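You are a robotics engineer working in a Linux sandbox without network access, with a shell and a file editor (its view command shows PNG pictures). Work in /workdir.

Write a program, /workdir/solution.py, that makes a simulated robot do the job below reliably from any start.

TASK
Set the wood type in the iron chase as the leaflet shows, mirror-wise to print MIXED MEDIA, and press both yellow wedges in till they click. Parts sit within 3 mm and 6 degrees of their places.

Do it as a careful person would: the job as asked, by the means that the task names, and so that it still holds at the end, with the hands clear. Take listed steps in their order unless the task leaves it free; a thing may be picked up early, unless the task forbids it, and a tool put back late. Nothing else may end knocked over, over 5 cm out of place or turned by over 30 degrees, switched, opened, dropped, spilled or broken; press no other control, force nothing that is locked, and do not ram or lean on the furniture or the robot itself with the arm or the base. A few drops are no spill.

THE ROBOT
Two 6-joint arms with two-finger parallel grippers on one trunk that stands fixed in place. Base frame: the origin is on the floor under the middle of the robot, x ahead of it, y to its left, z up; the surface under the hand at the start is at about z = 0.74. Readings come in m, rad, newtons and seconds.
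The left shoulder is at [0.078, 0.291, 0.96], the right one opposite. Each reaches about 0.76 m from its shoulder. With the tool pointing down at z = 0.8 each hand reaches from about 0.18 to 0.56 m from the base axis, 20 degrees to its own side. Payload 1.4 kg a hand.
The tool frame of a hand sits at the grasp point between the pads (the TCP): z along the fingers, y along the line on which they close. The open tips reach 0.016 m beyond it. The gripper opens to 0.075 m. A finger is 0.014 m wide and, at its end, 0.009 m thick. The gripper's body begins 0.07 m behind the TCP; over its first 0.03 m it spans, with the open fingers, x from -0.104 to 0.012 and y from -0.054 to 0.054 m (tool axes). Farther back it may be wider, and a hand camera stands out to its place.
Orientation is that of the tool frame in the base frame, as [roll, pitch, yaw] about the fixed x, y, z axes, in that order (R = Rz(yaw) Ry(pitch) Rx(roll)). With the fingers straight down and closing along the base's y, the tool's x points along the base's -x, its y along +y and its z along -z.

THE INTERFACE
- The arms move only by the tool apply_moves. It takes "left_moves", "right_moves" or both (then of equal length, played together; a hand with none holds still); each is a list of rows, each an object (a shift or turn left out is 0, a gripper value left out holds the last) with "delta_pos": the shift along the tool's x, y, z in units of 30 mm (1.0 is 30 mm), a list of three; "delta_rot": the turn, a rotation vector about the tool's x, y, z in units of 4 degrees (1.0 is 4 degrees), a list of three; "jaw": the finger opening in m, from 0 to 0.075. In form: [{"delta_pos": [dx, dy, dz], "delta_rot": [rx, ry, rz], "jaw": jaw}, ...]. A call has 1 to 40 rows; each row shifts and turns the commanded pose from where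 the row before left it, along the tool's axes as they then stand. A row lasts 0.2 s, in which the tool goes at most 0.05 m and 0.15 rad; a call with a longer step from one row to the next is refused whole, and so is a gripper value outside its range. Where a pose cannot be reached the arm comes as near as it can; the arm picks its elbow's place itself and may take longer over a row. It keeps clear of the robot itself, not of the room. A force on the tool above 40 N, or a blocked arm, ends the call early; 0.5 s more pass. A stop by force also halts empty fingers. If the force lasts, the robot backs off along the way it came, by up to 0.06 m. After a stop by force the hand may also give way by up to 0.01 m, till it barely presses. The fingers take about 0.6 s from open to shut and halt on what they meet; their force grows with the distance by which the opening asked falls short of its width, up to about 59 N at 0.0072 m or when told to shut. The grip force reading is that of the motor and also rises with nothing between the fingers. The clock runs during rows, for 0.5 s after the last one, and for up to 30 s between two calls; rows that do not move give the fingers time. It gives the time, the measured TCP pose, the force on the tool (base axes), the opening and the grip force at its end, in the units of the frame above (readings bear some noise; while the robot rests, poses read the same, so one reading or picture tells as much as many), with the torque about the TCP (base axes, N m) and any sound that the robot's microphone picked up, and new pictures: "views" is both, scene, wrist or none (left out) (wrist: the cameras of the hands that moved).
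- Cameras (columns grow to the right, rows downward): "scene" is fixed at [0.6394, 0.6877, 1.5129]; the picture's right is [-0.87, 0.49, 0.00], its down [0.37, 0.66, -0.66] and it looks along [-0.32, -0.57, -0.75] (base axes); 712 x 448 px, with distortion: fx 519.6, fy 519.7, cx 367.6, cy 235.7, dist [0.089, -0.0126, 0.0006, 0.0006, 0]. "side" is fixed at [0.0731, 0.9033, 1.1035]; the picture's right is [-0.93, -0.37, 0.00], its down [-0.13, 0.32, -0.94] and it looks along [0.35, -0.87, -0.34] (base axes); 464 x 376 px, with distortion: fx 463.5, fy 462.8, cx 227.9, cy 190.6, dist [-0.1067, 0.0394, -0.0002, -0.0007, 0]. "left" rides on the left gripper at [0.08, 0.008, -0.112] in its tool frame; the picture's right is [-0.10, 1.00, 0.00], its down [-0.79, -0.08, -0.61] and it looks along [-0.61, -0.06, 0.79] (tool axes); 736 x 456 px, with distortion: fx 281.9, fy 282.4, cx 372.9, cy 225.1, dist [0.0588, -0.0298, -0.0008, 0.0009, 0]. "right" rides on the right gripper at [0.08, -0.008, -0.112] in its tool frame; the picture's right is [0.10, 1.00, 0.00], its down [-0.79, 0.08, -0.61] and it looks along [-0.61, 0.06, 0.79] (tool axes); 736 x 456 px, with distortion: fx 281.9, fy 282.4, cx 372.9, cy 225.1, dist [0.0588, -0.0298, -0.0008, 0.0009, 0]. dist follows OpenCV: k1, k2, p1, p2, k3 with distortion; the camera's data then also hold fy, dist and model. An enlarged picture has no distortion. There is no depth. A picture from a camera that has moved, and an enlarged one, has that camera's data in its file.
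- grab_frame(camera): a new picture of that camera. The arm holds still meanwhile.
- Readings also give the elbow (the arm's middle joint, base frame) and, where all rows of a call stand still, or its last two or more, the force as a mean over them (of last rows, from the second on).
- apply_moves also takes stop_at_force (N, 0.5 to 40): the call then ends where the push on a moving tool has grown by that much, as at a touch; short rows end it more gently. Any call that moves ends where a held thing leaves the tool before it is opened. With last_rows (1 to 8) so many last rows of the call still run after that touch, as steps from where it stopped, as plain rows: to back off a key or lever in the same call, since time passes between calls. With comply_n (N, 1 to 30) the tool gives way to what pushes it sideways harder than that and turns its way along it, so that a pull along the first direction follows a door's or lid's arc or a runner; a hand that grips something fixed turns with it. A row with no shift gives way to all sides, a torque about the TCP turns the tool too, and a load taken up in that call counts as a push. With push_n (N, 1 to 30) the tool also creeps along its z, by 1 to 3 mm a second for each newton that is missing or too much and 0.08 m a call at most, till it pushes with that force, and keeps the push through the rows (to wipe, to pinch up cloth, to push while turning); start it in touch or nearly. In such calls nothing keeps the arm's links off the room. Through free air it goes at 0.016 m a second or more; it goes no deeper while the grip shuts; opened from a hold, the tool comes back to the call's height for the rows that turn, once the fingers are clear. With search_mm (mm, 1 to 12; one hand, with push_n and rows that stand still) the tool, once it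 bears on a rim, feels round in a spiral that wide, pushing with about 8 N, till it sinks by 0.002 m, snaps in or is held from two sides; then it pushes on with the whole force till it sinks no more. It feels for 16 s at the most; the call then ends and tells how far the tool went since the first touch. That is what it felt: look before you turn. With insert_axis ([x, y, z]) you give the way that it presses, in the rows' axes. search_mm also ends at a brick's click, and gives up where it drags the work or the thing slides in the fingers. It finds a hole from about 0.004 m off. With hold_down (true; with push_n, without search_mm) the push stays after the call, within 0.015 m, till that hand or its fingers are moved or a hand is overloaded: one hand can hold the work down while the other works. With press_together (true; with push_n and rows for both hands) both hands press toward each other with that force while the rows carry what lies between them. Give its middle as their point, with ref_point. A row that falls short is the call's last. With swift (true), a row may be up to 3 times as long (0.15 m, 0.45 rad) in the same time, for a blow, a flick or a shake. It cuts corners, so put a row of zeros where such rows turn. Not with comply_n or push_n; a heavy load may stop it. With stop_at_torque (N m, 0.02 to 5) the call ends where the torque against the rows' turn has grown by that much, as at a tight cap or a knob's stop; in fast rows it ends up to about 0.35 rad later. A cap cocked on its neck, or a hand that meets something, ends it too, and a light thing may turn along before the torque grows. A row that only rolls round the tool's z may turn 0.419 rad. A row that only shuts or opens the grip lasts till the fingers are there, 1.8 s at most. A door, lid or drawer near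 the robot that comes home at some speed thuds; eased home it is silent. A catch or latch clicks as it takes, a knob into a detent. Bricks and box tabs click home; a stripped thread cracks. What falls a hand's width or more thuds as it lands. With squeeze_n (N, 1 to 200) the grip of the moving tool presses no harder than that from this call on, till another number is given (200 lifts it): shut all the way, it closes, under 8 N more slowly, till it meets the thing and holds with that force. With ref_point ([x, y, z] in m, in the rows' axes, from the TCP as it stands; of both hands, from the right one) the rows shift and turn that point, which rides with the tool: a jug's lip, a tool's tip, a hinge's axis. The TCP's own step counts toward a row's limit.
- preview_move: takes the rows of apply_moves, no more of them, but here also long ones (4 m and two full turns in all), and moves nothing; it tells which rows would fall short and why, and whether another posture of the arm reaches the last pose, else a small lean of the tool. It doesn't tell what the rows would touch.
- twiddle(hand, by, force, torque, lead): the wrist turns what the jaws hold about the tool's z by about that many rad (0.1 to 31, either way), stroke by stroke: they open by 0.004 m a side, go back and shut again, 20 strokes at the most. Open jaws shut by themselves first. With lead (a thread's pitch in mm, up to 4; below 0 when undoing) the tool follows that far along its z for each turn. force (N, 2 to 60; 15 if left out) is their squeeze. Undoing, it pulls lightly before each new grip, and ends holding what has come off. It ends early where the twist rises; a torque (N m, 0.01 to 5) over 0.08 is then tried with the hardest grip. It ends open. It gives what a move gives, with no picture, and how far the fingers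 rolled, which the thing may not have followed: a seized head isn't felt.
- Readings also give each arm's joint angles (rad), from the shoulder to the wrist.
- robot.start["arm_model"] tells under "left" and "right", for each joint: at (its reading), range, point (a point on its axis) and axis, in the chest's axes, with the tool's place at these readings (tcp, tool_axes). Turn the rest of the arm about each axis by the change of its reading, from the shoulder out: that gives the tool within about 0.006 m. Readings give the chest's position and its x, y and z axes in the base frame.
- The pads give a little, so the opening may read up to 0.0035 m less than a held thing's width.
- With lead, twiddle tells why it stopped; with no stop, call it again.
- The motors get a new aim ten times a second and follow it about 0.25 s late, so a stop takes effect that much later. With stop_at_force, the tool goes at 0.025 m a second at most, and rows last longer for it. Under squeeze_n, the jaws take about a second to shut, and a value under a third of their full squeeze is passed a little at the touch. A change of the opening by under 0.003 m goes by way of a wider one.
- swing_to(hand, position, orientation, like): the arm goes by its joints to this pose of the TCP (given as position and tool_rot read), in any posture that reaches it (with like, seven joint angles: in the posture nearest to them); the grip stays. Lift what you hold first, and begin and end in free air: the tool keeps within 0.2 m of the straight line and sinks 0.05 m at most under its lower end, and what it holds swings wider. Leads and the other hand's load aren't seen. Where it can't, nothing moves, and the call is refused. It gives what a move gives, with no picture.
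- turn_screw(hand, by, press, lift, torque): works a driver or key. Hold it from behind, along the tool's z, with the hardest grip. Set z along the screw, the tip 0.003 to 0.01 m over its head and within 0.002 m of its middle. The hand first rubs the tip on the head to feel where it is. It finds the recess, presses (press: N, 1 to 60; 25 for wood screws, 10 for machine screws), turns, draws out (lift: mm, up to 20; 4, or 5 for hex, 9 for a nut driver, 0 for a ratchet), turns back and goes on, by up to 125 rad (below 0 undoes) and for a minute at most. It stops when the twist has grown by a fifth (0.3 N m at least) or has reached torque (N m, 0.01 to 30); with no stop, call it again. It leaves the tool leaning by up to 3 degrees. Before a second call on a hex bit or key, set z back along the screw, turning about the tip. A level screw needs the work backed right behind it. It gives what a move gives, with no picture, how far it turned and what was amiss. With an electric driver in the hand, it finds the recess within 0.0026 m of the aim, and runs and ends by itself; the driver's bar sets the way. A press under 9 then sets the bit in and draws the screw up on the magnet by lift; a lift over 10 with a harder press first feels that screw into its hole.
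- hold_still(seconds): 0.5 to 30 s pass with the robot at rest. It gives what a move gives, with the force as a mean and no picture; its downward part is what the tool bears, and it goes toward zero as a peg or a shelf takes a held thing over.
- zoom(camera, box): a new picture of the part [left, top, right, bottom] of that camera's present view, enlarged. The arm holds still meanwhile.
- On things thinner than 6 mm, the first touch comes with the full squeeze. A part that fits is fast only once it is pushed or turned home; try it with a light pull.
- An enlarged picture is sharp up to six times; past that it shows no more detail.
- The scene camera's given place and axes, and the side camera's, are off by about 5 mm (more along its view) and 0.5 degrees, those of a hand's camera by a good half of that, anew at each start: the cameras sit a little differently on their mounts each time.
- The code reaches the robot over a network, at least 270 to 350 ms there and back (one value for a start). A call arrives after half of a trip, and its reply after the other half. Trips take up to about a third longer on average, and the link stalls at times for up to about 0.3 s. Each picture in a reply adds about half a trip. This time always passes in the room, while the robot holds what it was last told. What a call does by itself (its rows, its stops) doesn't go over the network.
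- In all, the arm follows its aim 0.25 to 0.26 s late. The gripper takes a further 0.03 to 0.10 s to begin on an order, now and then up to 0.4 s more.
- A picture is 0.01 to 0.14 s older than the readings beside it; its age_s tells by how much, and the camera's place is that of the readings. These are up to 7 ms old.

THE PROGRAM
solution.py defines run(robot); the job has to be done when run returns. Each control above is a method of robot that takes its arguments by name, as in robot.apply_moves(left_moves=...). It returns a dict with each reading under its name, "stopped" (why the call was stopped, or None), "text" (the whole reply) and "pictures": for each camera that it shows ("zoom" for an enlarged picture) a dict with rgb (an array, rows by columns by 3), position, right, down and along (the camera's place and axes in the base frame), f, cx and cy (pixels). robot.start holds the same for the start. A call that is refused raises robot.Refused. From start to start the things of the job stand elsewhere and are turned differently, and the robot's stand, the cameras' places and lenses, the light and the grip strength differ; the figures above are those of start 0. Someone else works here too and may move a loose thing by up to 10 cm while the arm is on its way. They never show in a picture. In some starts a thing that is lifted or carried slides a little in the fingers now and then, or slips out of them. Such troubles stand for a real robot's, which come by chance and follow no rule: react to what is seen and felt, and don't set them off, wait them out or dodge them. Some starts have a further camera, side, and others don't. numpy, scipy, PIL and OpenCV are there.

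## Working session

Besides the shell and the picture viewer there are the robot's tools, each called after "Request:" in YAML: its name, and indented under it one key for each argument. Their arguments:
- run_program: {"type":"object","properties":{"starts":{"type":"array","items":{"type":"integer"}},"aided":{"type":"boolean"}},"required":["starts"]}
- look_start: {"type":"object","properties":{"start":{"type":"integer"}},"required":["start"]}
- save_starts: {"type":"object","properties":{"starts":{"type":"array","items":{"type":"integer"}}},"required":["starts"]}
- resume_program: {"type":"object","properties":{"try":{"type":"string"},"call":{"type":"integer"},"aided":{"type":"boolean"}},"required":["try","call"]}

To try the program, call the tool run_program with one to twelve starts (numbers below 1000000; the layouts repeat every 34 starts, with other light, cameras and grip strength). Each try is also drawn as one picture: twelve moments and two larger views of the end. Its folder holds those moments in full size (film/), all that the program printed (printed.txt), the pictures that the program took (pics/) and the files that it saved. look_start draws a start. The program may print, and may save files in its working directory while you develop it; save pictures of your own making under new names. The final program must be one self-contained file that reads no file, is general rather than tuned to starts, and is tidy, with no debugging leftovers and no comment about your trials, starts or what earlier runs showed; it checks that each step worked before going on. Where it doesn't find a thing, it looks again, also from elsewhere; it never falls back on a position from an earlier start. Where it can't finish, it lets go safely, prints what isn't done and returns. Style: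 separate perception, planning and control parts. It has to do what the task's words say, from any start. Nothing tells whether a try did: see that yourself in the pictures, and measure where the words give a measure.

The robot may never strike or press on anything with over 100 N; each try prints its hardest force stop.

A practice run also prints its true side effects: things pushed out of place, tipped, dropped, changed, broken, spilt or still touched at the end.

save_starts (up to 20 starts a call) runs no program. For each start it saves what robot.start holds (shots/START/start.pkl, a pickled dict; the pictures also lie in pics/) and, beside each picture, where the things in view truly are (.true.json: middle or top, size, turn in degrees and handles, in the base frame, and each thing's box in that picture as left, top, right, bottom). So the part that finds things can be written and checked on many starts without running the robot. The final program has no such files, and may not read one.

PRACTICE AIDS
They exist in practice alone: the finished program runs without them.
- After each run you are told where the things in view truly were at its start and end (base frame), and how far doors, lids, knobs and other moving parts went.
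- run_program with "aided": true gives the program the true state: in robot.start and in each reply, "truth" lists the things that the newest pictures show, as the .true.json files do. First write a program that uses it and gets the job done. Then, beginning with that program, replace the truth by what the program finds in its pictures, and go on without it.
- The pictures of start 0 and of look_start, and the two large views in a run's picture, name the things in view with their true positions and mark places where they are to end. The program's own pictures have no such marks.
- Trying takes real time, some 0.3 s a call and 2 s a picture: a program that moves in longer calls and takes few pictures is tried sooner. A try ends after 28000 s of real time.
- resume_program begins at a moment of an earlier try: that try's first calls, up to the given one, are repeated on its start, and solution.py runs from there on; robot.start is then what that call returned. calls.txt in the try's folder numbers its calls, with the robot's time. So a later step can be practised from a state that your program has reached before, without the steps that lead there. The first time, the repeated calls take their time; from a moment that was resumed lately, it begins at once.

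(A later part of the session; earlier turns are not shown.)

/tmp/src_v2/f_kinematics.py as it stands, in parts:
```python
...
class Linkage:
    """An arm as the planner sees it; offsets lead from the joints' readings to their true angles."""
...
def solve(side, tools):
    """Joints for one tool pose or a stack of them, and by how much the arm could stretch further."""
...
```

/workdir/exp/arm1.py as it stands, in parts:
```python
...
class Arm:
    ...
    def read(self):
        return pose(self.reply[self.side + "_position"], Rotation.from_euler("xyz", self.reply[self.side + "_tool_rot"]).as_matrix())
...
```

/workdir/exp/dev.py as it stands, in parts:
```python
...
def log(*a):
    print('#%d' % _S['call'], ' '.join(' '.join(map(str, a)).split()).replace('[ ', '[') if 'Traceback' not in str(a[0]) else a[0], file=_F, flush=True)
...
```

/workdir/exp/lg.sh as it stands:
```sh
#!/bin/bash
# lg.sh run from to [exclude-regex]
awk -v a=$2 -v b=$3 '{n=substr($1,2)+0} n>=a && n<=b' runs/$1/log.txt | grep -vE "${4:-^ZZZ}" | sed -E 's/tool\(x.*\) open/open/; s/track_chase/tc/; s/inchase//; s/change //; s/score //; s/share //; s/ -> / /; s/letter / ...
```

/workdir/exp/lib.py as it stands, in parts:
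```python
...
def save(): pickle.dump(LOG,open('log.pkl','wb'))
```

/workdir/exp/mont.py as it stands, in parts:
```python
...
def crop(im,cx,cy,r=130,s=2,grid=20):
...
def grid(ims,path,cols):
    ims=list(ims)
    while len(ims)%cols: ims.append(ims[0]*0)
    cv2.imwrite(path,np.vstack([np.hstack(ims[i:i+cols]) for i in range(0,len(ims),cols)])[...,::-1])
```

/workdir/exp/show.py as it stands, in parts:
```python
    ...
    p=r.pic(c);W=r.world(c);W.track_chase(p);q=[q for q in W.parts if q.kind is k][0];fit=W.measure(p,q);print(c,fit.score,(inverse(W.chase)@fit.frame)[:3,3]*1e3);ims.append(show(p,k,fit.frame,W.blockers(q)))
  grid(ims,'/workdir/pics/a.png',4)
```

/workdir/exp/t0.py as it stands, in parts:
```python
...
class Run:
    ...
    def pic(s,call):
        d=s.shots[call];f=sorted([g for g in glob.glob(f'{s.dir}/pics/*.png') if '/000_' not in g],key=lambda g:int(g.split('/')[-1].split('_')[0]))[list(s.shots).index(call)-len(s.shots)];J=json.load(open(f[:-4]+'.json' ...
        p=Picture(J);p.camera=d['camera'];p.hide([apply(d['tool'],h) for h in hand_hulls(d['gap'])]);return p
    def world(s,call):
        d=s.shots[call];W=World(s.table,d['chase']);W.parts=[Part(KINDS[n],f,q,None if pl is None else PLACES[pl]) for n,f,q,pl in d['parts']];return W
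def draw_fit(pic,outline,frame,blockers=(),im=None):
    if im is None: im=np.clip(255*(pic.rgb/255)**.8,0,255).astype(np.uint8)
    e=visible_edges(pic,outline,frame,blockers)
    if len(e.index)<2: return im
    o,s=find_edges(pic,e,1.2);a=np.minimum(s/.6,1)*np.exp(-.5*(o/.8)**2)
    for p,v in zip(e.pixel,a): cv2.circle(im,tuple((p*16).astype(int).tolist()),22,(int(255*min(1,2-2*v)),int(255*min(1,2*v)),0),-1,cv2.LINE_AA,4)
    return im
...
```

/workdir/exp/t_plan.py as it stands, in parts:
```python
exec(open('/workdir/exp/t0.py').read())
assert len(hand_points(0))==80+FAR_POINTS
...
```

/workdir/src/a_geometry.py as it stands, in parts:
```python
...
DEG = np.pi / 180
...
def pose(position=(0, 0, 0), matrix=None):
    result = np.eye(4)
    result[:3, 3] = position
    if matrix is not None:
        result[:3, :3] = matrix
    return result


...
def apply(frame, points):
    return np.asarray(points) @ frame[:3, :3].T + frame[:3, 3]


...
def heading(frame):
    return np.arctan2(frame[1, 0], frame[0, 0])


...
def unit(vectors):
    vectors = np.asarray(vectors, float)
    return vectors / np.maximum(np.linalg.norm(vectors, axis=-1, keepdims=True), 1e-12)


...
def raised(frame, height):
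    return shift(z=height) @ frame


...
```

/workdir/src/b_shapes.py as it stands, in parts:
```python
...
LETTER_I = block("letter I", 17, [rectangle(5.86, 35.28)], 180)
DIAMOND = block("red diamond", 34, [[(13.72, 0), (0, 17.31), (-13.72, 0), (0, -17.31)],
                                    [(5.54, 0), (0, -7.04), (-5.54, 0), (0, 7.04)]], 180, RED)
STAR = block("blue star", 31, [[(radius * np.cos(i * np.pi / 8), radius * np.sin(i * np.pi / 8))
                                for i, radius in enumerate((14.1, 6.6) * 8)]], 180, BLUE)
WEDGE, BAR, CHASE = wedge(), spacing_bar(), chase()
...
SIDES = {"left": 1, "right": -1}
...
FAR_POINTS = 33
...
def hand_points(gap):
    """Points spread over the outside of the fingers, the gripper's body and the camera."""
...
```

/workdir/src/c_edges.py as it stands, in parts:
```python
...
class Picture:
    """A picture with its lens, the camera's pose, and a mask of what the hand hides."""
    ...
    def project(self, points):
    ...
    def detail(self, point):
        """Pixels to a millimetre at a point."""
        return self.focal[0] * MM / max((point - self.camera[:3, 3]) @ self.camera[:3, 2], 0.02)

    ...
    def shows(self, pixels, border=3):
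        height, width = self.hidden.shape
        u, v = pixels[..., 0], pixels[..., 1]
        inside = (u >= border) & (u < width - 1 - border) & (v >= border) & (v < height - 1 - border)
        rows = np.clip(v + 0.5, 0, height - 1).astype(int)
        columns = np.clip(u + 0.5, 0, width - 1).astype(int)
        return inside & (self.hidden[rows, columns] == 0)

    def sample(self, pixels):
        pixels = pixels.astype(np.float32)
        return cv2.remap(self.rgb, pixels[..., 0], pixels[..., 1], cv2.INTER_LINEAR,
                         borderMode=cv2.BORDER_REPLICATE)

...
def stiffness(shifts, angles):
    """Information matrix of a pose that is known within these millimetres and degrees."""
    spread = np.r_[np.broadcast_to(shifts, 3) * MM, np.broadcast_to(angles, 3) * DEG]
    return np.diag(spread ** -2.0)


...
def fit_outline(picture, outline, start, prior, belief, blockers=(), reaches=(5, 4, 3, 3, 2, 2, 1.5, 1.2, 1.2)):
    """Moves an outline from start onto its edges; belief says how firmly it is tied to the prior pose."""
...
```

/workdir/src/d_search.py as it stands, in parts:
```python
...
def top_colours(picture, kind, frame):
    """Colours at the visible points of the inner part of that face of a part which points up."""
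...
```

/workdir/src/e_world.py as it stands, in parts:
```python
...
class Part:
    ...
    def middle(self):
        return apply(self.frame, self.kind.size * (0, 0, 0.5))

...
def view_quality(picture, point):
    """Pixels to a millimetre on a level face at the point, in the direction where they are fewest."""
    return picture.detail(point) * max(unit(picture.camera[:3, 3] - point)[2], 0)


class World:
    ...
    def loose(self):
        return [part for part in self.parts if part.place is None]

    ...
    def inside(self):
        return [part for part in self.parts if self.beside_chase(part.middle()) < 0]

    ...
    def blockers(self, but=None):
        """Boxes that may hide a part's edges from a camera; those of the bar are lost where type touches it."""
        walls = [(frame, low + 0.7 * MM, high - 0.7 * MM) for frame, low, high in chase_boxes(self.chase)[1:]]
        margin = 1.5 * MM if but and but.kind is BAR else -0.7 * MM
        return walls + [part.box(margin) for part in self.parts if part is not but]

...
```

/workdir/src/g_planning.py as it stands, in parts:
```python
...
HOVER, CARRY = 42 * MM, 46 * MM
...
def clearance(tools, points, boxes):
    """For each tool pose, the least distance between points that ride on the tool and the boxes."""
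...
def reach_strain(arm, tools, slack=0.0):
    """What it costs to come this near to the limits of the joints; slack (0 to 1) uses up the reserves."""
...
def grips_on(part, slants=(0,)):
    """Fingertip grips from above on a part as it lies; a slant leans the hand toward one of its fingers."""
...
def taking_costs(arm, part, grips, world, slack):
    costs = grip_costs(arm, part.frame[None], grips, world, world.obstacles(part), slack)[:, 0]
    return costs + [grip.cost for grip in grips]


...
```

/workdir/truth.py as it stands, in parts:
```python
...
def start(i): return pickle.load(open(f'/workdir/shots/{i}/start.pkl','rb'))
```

```bash
cd /workdir; export OMP_NUM_THREADS=1 OPENBLAS_NUM_THREADS=1; W=170 exp/lg.sh 018_start10 432 446 'move|settle'; W=170 exp/lg.sh 018_start10 514 516 'move|settle' | head -40; rm -f pics/a.png; cat > /tmp/v.py <<'E'
exec(open('/workdir/exp/t0.py').read())
ims=[]
for r,cs in (('018_start10',(443,445,462,514,516,530)),):
  R=Run(r)
  for c in cs:
    c=max(k for k in R.shots if k<=c)
    p=R.pic(c); im=np.clip(255*(p.rgb/255)**.8,0,255).astype(np.uint8)
    n=min(k for k in R.shots if k>c);W=R.world(n)
    for q in W.inside():
        if q.kind is not BAR: draw_fit(p,q.kind.outline,q.frame,W.blockers(q),im)
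    cv2.putText(im,r[-2:]+' '+str(c),(5,25),0,.9,(255,255,0),2)
    ims.append(cv2.resize(im,(660,410)))
grid(ims,'/workdir/pics/a.png',3)
E
python3 /tmp/v.py
```

```text
#434 fit_chase 0.92 0.27
#434 tc True [0 -0.3 0.6 0.1 0 -0.1]
#434 ms SET red diamond 0.83 0.89 [-0.4 0.8 -1.4 0.1 1.7 -0.2]
#434 ms SET E 0.91 0.40 [-0.1 0.3 0.1 -0.4 -0.2 0.2]
#434 ms SET I 0.84 0.87 [0.6 -0.9 0.2 -1.1 -2.1 0.3]
#434 ms SET wedge 0.90 0.72 [1.1 -1.3 0.2 -0.6 -0.7 -0.2]
#434 ms SET D 0.92 1.00 [-0.2 0.2 0.2 -0.1 0.2 0.1]
#434 ms SET A 0.85 0.92 [0.8 0.4 1.4 0.1 -1.1 0 ]
#434 ms SET D 0.80 0.47 [-0.1 0.4 0.2 0.3 0.1 0.2]
#434 inspect wedge (-85.6 29.3 8.3 | -0.5 0.6 y-0.2) TRUE(-85.0 29.0 6.5 | tilt 0 y180) place [-83.6 31.1]
#434 advance ==== 13 wedge cpu 216
#434 press
#436 fit_chase 0.92 0.25
#436 tc True [-0.5 -0.9 -0.5 -0 0.1 -0.1]
#438 fit_chase 0.91 0.24
#438 tc True [0.4 0.4 -0 -0 0 -0 ]
#443 fit_chase 0.93 0.24
#443 tc True [-0.3 -0.5 0.3 -0 -0 0 ]
#443 ms SET red diamond 0.87 0.87 [0.3 -0.1 0.2 -0.1 0.3 0.1]
#443 ms SET I 0.86 0.86 [0.3 0.4 0.6 0.2 -0.8 0.1]
#443 ms SET wedge 0.93 0.61 [0.6 0.1 -1.3 -0.1 -1.1 0.1]
#443 ms SET D 0.94 0.90 [0.5 0 -0 -0.1 -1.4 0 ]
#443 ms SET A 0.85 0.91 [0.3 0.2 0.3 0.1 -0.3 -0 ]
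#443 ms SET D 0.82 0.39 [1.9 -4.8 -2.8 -10.3 -5.6 1.3]
#443 PLACE None D (-10.8 -34.2 3.6 | -10.7 -4.9 y2.0) TRUE(-12.0 -29.0 5.5 | tilt 0 y0)
#443 inspect wedge (-85.1 29.4 7.0 | -0.6 -0.5 y-0.1) TRUE(-85.0 30.0 5.5 | tilt 0 y180) place [-83.6 31.1]
#443 advance ==== 10 D cpu 218
#443 take I
#445 fit_chase 0.81 0.50
#445 tc True [4.5 -1.5 0.9 -0.2 -0.2 -0 ]
#445 ms D 0.74 0.88 [1 4.1 3.5 10.2 -0.1 -1.7]
#445 ms SET I 0.87 0.81 [0.1 0.2 -0 0.2 0.6 -0.4]
#514 fit_chase 0.88 0.69
#514 tc True [-0 0.3 0.4 0 0.1 0.1]
#514 ms SET I 0.89 0.78 [0.1 -0.4 -0.3 -0.1 0.9 0.1]
#514 ms SET red diamond 0.88 0.82 [-1.4 -0.3 -0.3 0.7 0.3 -0.2]
#514 ms SET E 0.73 0.51 [-0.4 -0.5 0.9 -0.2 -0.9 -0.2]
#514 ms SET M 0.81 0.87 [-0 -0 -0 0.1 0.2 0 ]
#514 ms SET blue star 0.89 0.83 [-2.9 -0.8 0.1 0.3 -0.7 -0.1]
#514 ms SET X 0.92 0.70 [-0.4 0 0 -0.3 0.2 0.3]
#514 ms SET M 0.89 0.85 [-0 -0.2 0.5 -0.1 -0.2 0.4]
#514 ms SET wedge 0.00 0.90 [-1.7 -1.3 2.1 -0.8 1.8 0.1]
#514 forget wedge (-84.8 28.5 6.1 | 0.1 -0.9 y-0.2) TRUE(-85.0 30.0 5.5 | tilt 0 y180)
#514 ms SET E 0.67 0.97 [-2.3 -5.2 7.6 -5 -5.5 -2.6]
#514 ms SET D 0.87 0.84 [-0.8 1 -0.9 0.3 1.1 0.1]
#514 ms SET A 0.86 0.93 [0.1 0 -0.2 -0.1 0.1 -0.1]
#514 ms SET D 0.24 0.51 [9.4 -10.2 0.8 -0.5 -0.3 -4.4]
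#514 ms SET wedge 0.00 0.90 [-3 -3.9 3.2 -0.6 1 -0.2]
#514 ms SET wedge 0.00 0.77 [12.5 -4.3 1.6 0.2 4.9 0.2]
#514 PLACE None E (11.6 -34.3 12.4 | -4.6 -5.9 y-2.9) TRUE(14.0 -29.0 5.5 | tilt 0 y0)
#514 identify D 0.77 0.23 (498.9 19.5 743.5 | 0.6 -12.8 y178.1)
#514 identify D 0.91 0.42 (517.6 65.5 750.0 | 0.3 -0.5 y-91.8)
#514 look_at [627.6 35.9]
#516 fit_chase 0.91 0.23
#516 tc True [-0.6 1.6 -2.7 -0.1 -0.4 -0.1]
#516 ms SET bar 0.64 0.35 [0 -4.2 -0.1 0.3 -0.4 1.4]
#516 ms SET red diamond 0.79 0.90 [-2.6 1.8 1.2 -0.5 0.4 0.3]
#516 ms SET E 0.91 0.88 [-2.9 -0.5 1.9 0.5 0.6 0.1]
#516 ms E 0.60 0.68 [0 5.5 -2 6.9 -3.8 4.7]
#516 forget E (11.6 -34.3 12.4 | -4.6 -5.9 y-2.9) TRUE(14.0 -29.0 5.5 | tilt 0 y0)
#516 ms SET D 0.94 0.88 [-3.5 -0.4 1.8 0.3 1.1 0.1]
#516 ms SET A 0.68 0.38 [-1.4 -2.1 1 -3 0.1 -3.5]
#516 ms SET E 0.81 0.67 [-1.7 -3.3 0.8 -0.3 1.2 -0.2]
#516 admit E 0.81 0.67 (455.6 27.4 749.5 | -0.4 0.6 y-92.0) ADDED
#516 ms SET D 0.47 0.60 [-13.2 3.3 6.3 0.4 -5.2 0.7]
#516 ms SET wedge 0.80 0.71 [-6.8 -2.9 4.2 0.9 2.1 0.5]
#516 admit wedge 0.80 0.71 (518.1 129.1 751.7 | 0.9 1.5 y-91.2) ADDED
#516 PLACE 9 E (13.2 -31.2 5.8 | -0.3 1.2 y-0.2) TRUE(14.0 -29.0 5.5 | tilt 0 y0)
#516 PLACE 13 wedge (-90.4 28.2 9.2 | 0.9 2.1 y0.6) TRUE(-85.0 30.0 5.5 | tilt 0 y180)
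#516 identify D 0.71 0.34 (523.8 45.3 747.1 | 6.6 -2.1 y0.2)
#516 look_at [619.6 -164 ]
```

View /workdir/pics/a.png

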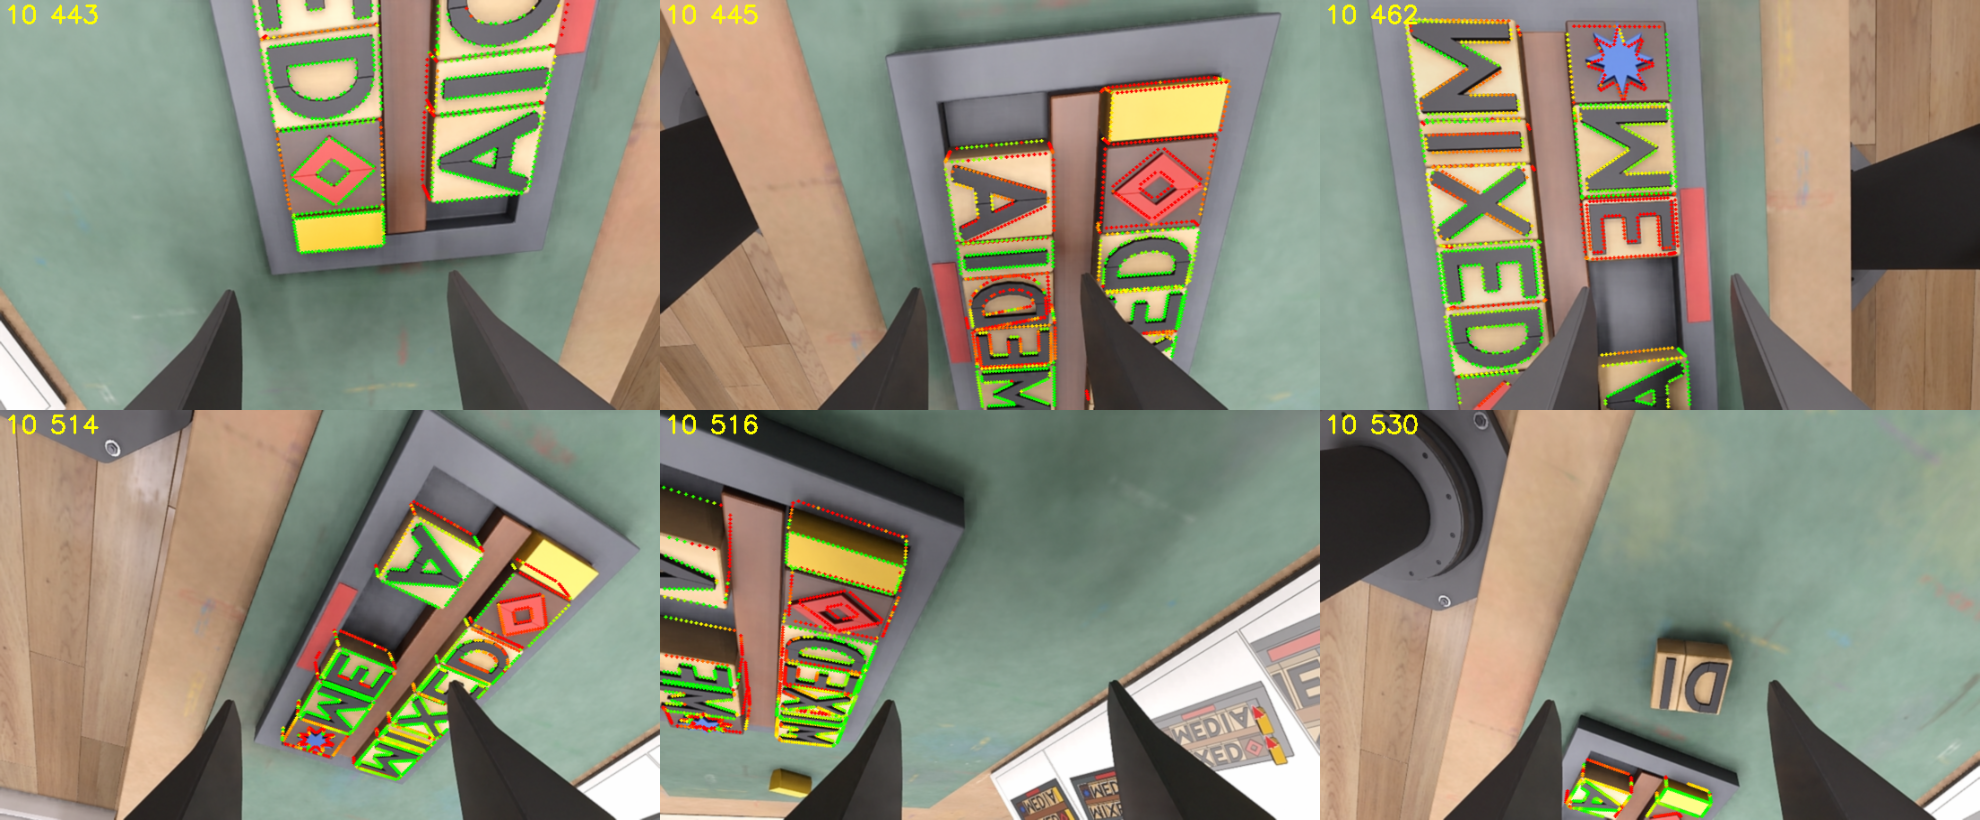

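```bash
cd /workdir; export OMP_NUM_THREADS=1 OPENBLAS_NUM_THREADS=1; cat > /tmp/v.py <<'E'
exec(open('/workdir/exp/t0.py').read())
rows=[]
def face_cols(p,kind,frame,axis,sign):
    pts=np.array(list(itertools.product(np.linspace(-.3,.3,5),repeat=3)));pts[:,axis]=.5*sign
    w=apply(frame,(pts+(0,0,.5))*kind.size)
    if unit(p.camera[:3,3]-w.mean(0))@frame[:3,axis]*sign<.3: return None
    px=p.project(w);ok=p.shows(px)
    return p.sample(px[None])[0][ok] if ok.mean()>.8 else None
for name in sorted(glob.glob('/workdir/runs/01[478]_start*')):
  R=Run(name.split('/')[-1]);cs=list(R.shots)
  for c,n in list(zip(cs,cs[1:]))[::2]:
    if not R.shots[n]['parts'] : continue
    p=R.pic(c);W=R.world(n)
    for q in W.parts:
        if q.kind is BAR or view_quality(p,q.middle())<.8 or not p.shows(p.project(q.middle())): continue
        if q.kind is not WEDGE and (q.place or q.kind in (STAR,DIAMOND)): continue
        f=fit_outline(p,q.kind.outline,q.frame,q.frame,stiffness(4,3),W.blockers(q))
        if f.score<.8 or f.share<.5: continue
        if q.kind is WEDGE:
            col=top_colours(p,WEDGE,f.frame)
            if len(col)>50: rows.append([0,*np.median(col,0)])
        else:
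            col=face_cols(p,q.kind,f.frame,2,1)
            if col is not None: rows.append([1,*col[np.argsort(col[:,0])[-len(col)//10]]])
            for ax,sg in itertools.product((0,1),(1,-1)):
                col=face_cols(p,q.kind,f.frame,ax,sg)
                if col is not None: rows.append([2,*np.median(col,0)])
rows=np.array(rows);np.save('/tmp/cols.npy',rows)
im=np.full((700,1400,3),255,np.uint8)
for k,r,g,b in rows:
    sat=(g-b)/(g+b+20);hue=(g-b)/max(r-b,1);col=[(220,160,0),(200,0,0),(0,0,200)][int(k)]
    cv2.circle(im,(int(sat*700),int(700-hue*650)),2,col,-1);cv2.circle(im,(700+int(g*2.7),int(700-sat*700)),2,col,-1)
for v in np.arange(0,1.01,.1):
    cv2.putText(im,'%.1f'%v,(int(v*700),695),0,.4,0);cv2.putText(im,'%.1f'%v,(0,int(700-v*650)),0,.4,0);cv2.putText(im,'%.1f'%v,(705,int(700-v*700)),0,.4,0)
cv2.imwrite('/workdir/pics/a.png',im[...,::-1]);print([(rows[:,0]==k).sum() for k in range(3)])
E
rm -f pics/a.png; python3 /tmp/v.py; cat > /tmp/w.py <<'E'
exec(open('/workdir/exp/t0.py').read())
R=Run('018_start17');c=max(R.shots);W=R.world(c)
import re
l=[x for x in open(R.dir+'/log.txt') if 'calibrate' in x][-1];print(l)
o=[np.array(x.split(),float)*DEG for x in re.findall(r'\[(.*?)\]',l)];arms=[Linkage(s,v) for s,v in zip(SIDES,o)]
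q=[q for q in W.loose() if q.kind is LETTER_I][0];print(q.frame[:3,3]*1e3,heading(q.frame)/DEG,q.quality,'stand',W.table.stand[0][:3,3]*1e3,W.table.stand[1:],heading(W.table.mat)/DEG)
g=grips_on(q,(0,10,-10,20,-20));T=np.array([q.frame@x.tool for x in g])
for a in arms:
    j,s=solve(a.side,T);ok=np.isfinite(reach_strain(a,T,1.0));ok2=np.isfinite(reach_strain(a,raised(T,CARRY),1.0))
    st=np.array([clearance(T[i:i+1],hand_points(g[i].opening),[W.table.stand])[0] for i in range(len(g))])
    print(a.side,'max stretch',s.max()*1e3,ok.sum(),(ok&ok2).sum(),'stand',st[ok].round(4)*1e3, np.isfinite(taking_costs(a,q,g,W,1.0)).sum())
E
python3 /tmp/w.py
```

```text
[np.int64(288), np.int64(556), np.int64(576)]
#25 calibrate -> 9 sightings [2.1 1. -1.2 2.8 -1.5 0.9] [0.8 1. -1.5 0.2 -1.5 0.5] (481.1 54.7 744.2 | 0.0 -0.0 y-88.9)

[699.5 -82.6 741.1] 19.509453923632954 0.6695144610208682 stand [705.2  58.2 746. ] (array([-0. , -0.2, -0.3]), array([0.3, 0.2, 0. ])) 1.1123985052108747
left max stretch -22.961376560803103 0 0 stand [] 0
right max stretch 57.05242229414809 27 21 stand [ 7.8  8.9  6.9  3.   9.2 10.6  5.2  6.4  4.3  0.4  6.7 -4.3  8.1  2.1  3.3  1.2 -2.7  3.6 -7.4  5.   8.3  9.5  7.4  3.5  9.8 -1.1 11.2] 0
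```

View /workdir/pics/a.png

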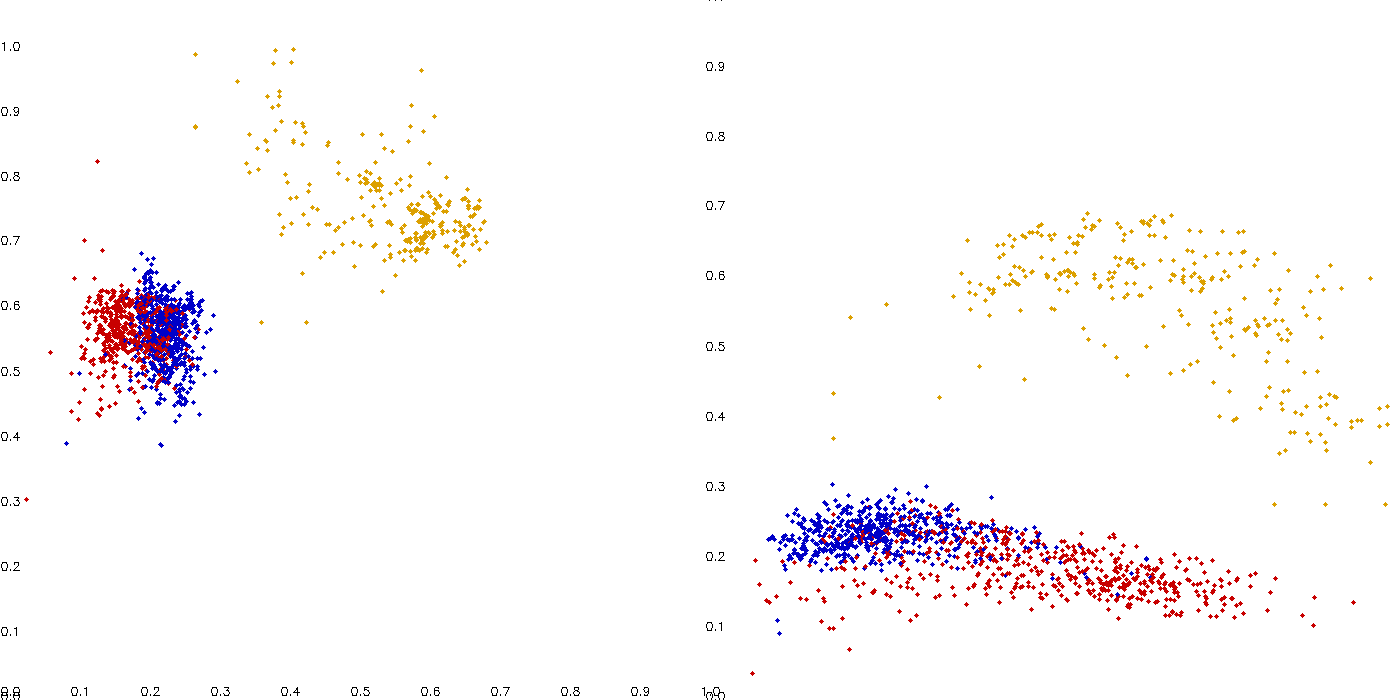

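```bash
cd /workdir; export OMP_NUM_THREADS=1 OPENBLAS_NUM_THREADS=1; rm -f pics/a.png; cat > /tmp/v.py <<'E'
exec(open('/workdir/exp/t0.py').read())
ims=[]
for st in (0,3,5,7,8,9,12,17):
    s=start(st)
    if 'side' not in s['pictures']: continue
    p=Picture(s['pictures']['side']);im=np.asarray(s['pictures']['side']['rgb']).astype(np.uint8)
    T=pose(s['left_position'],Rotation.from_euler('xyz',s['left_tool_rot']).as_matrix())
    c=p.project(apply(T,(0,0,-.07)));S=4;r=80
    o=crop(np.clip(255*(im/255)**.6,0,255).astype(np.uint8),*c,r=r,s=S,grid=1000)
    for q in p.project(apply(T,hand_points(.075)[-FAR_POINTS:])):
        cv2.circle(o,tuple(((q-np.array([int(c[0]-r),int(c[1]-r)]))*S+1.5).astype(int).tolist()),3,(255,0,0),-1)
    q=p.project(apply(T,(.08,.008,-.112)));cv2.circle(o,tuple(((q-np.array([int(c[0]-r),int(c[1]-r)]))*S+1.5).astype(int).tolist()),4,(0,255,0),-1)
    ims.append(o);print(st,p.detail(T[:3,3])*S)
grid(ims[:3],'/workdir/pics/a.png',3)
E
python3 /tmp/v.py
```

```text
0 2.4859773049859397
3 2.8709851766528156
5 1.1760504229954343
7 1.7318027725028347
8 1.1038119924309737
9 1.699338289818326
12 2.7302125163120334
17 1.520530923744727
```

```bash
cd /workdir; ls; wc src/*.py; ls exp; cat build.py
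```

```text
build.py
exp
pics
runs
shots
solution.py
src
start0
truth.py
   113    368   3021 src/a_geometry.py
   272   1734  12961 src/b_shapes.py
   211   1421  11095 src/c_edges.py
   230   1680  12957 src/d_search.py
   279   1755  14389 src/e_world.py
    88    560   4118 src/f_kinematics.py
    32    140   1481 src/g_calibration.py
   346   2537  18309 src/g_planning.py
   148    714   6808 src/h_arm.py
   428   1991  18989 src/i_job.py
  2147  12900 104128 total
an.py
arm1.py
cal.py
cal_blocks.py
cal_chase.py
cal_chase2.py
cal_fing.py
cal_fing2.py
chase_fits.pkl
dev.py
dry.py
errmodel.py
kin.py
lg.sh
lib.py
mk_press.py
mock.py
mont.py
mounts.pkl
moved.py
rec.py
replay.py
show.py
slides.py
sub.py
t0.py
t_plan.py
x_press.py
import sys,glob
mods=sorted(glob.glob('/workdir/src/*.py'))
text=''.join(open(m).read() for m in mods)
for extra in sys.argv[1:]: text+='\n\n'+open(extra).read()
open('/workdir/solution.py','w').write(text)
compile(text,'solution.py','exec');print(len(text.splitlines()),'lines')
```

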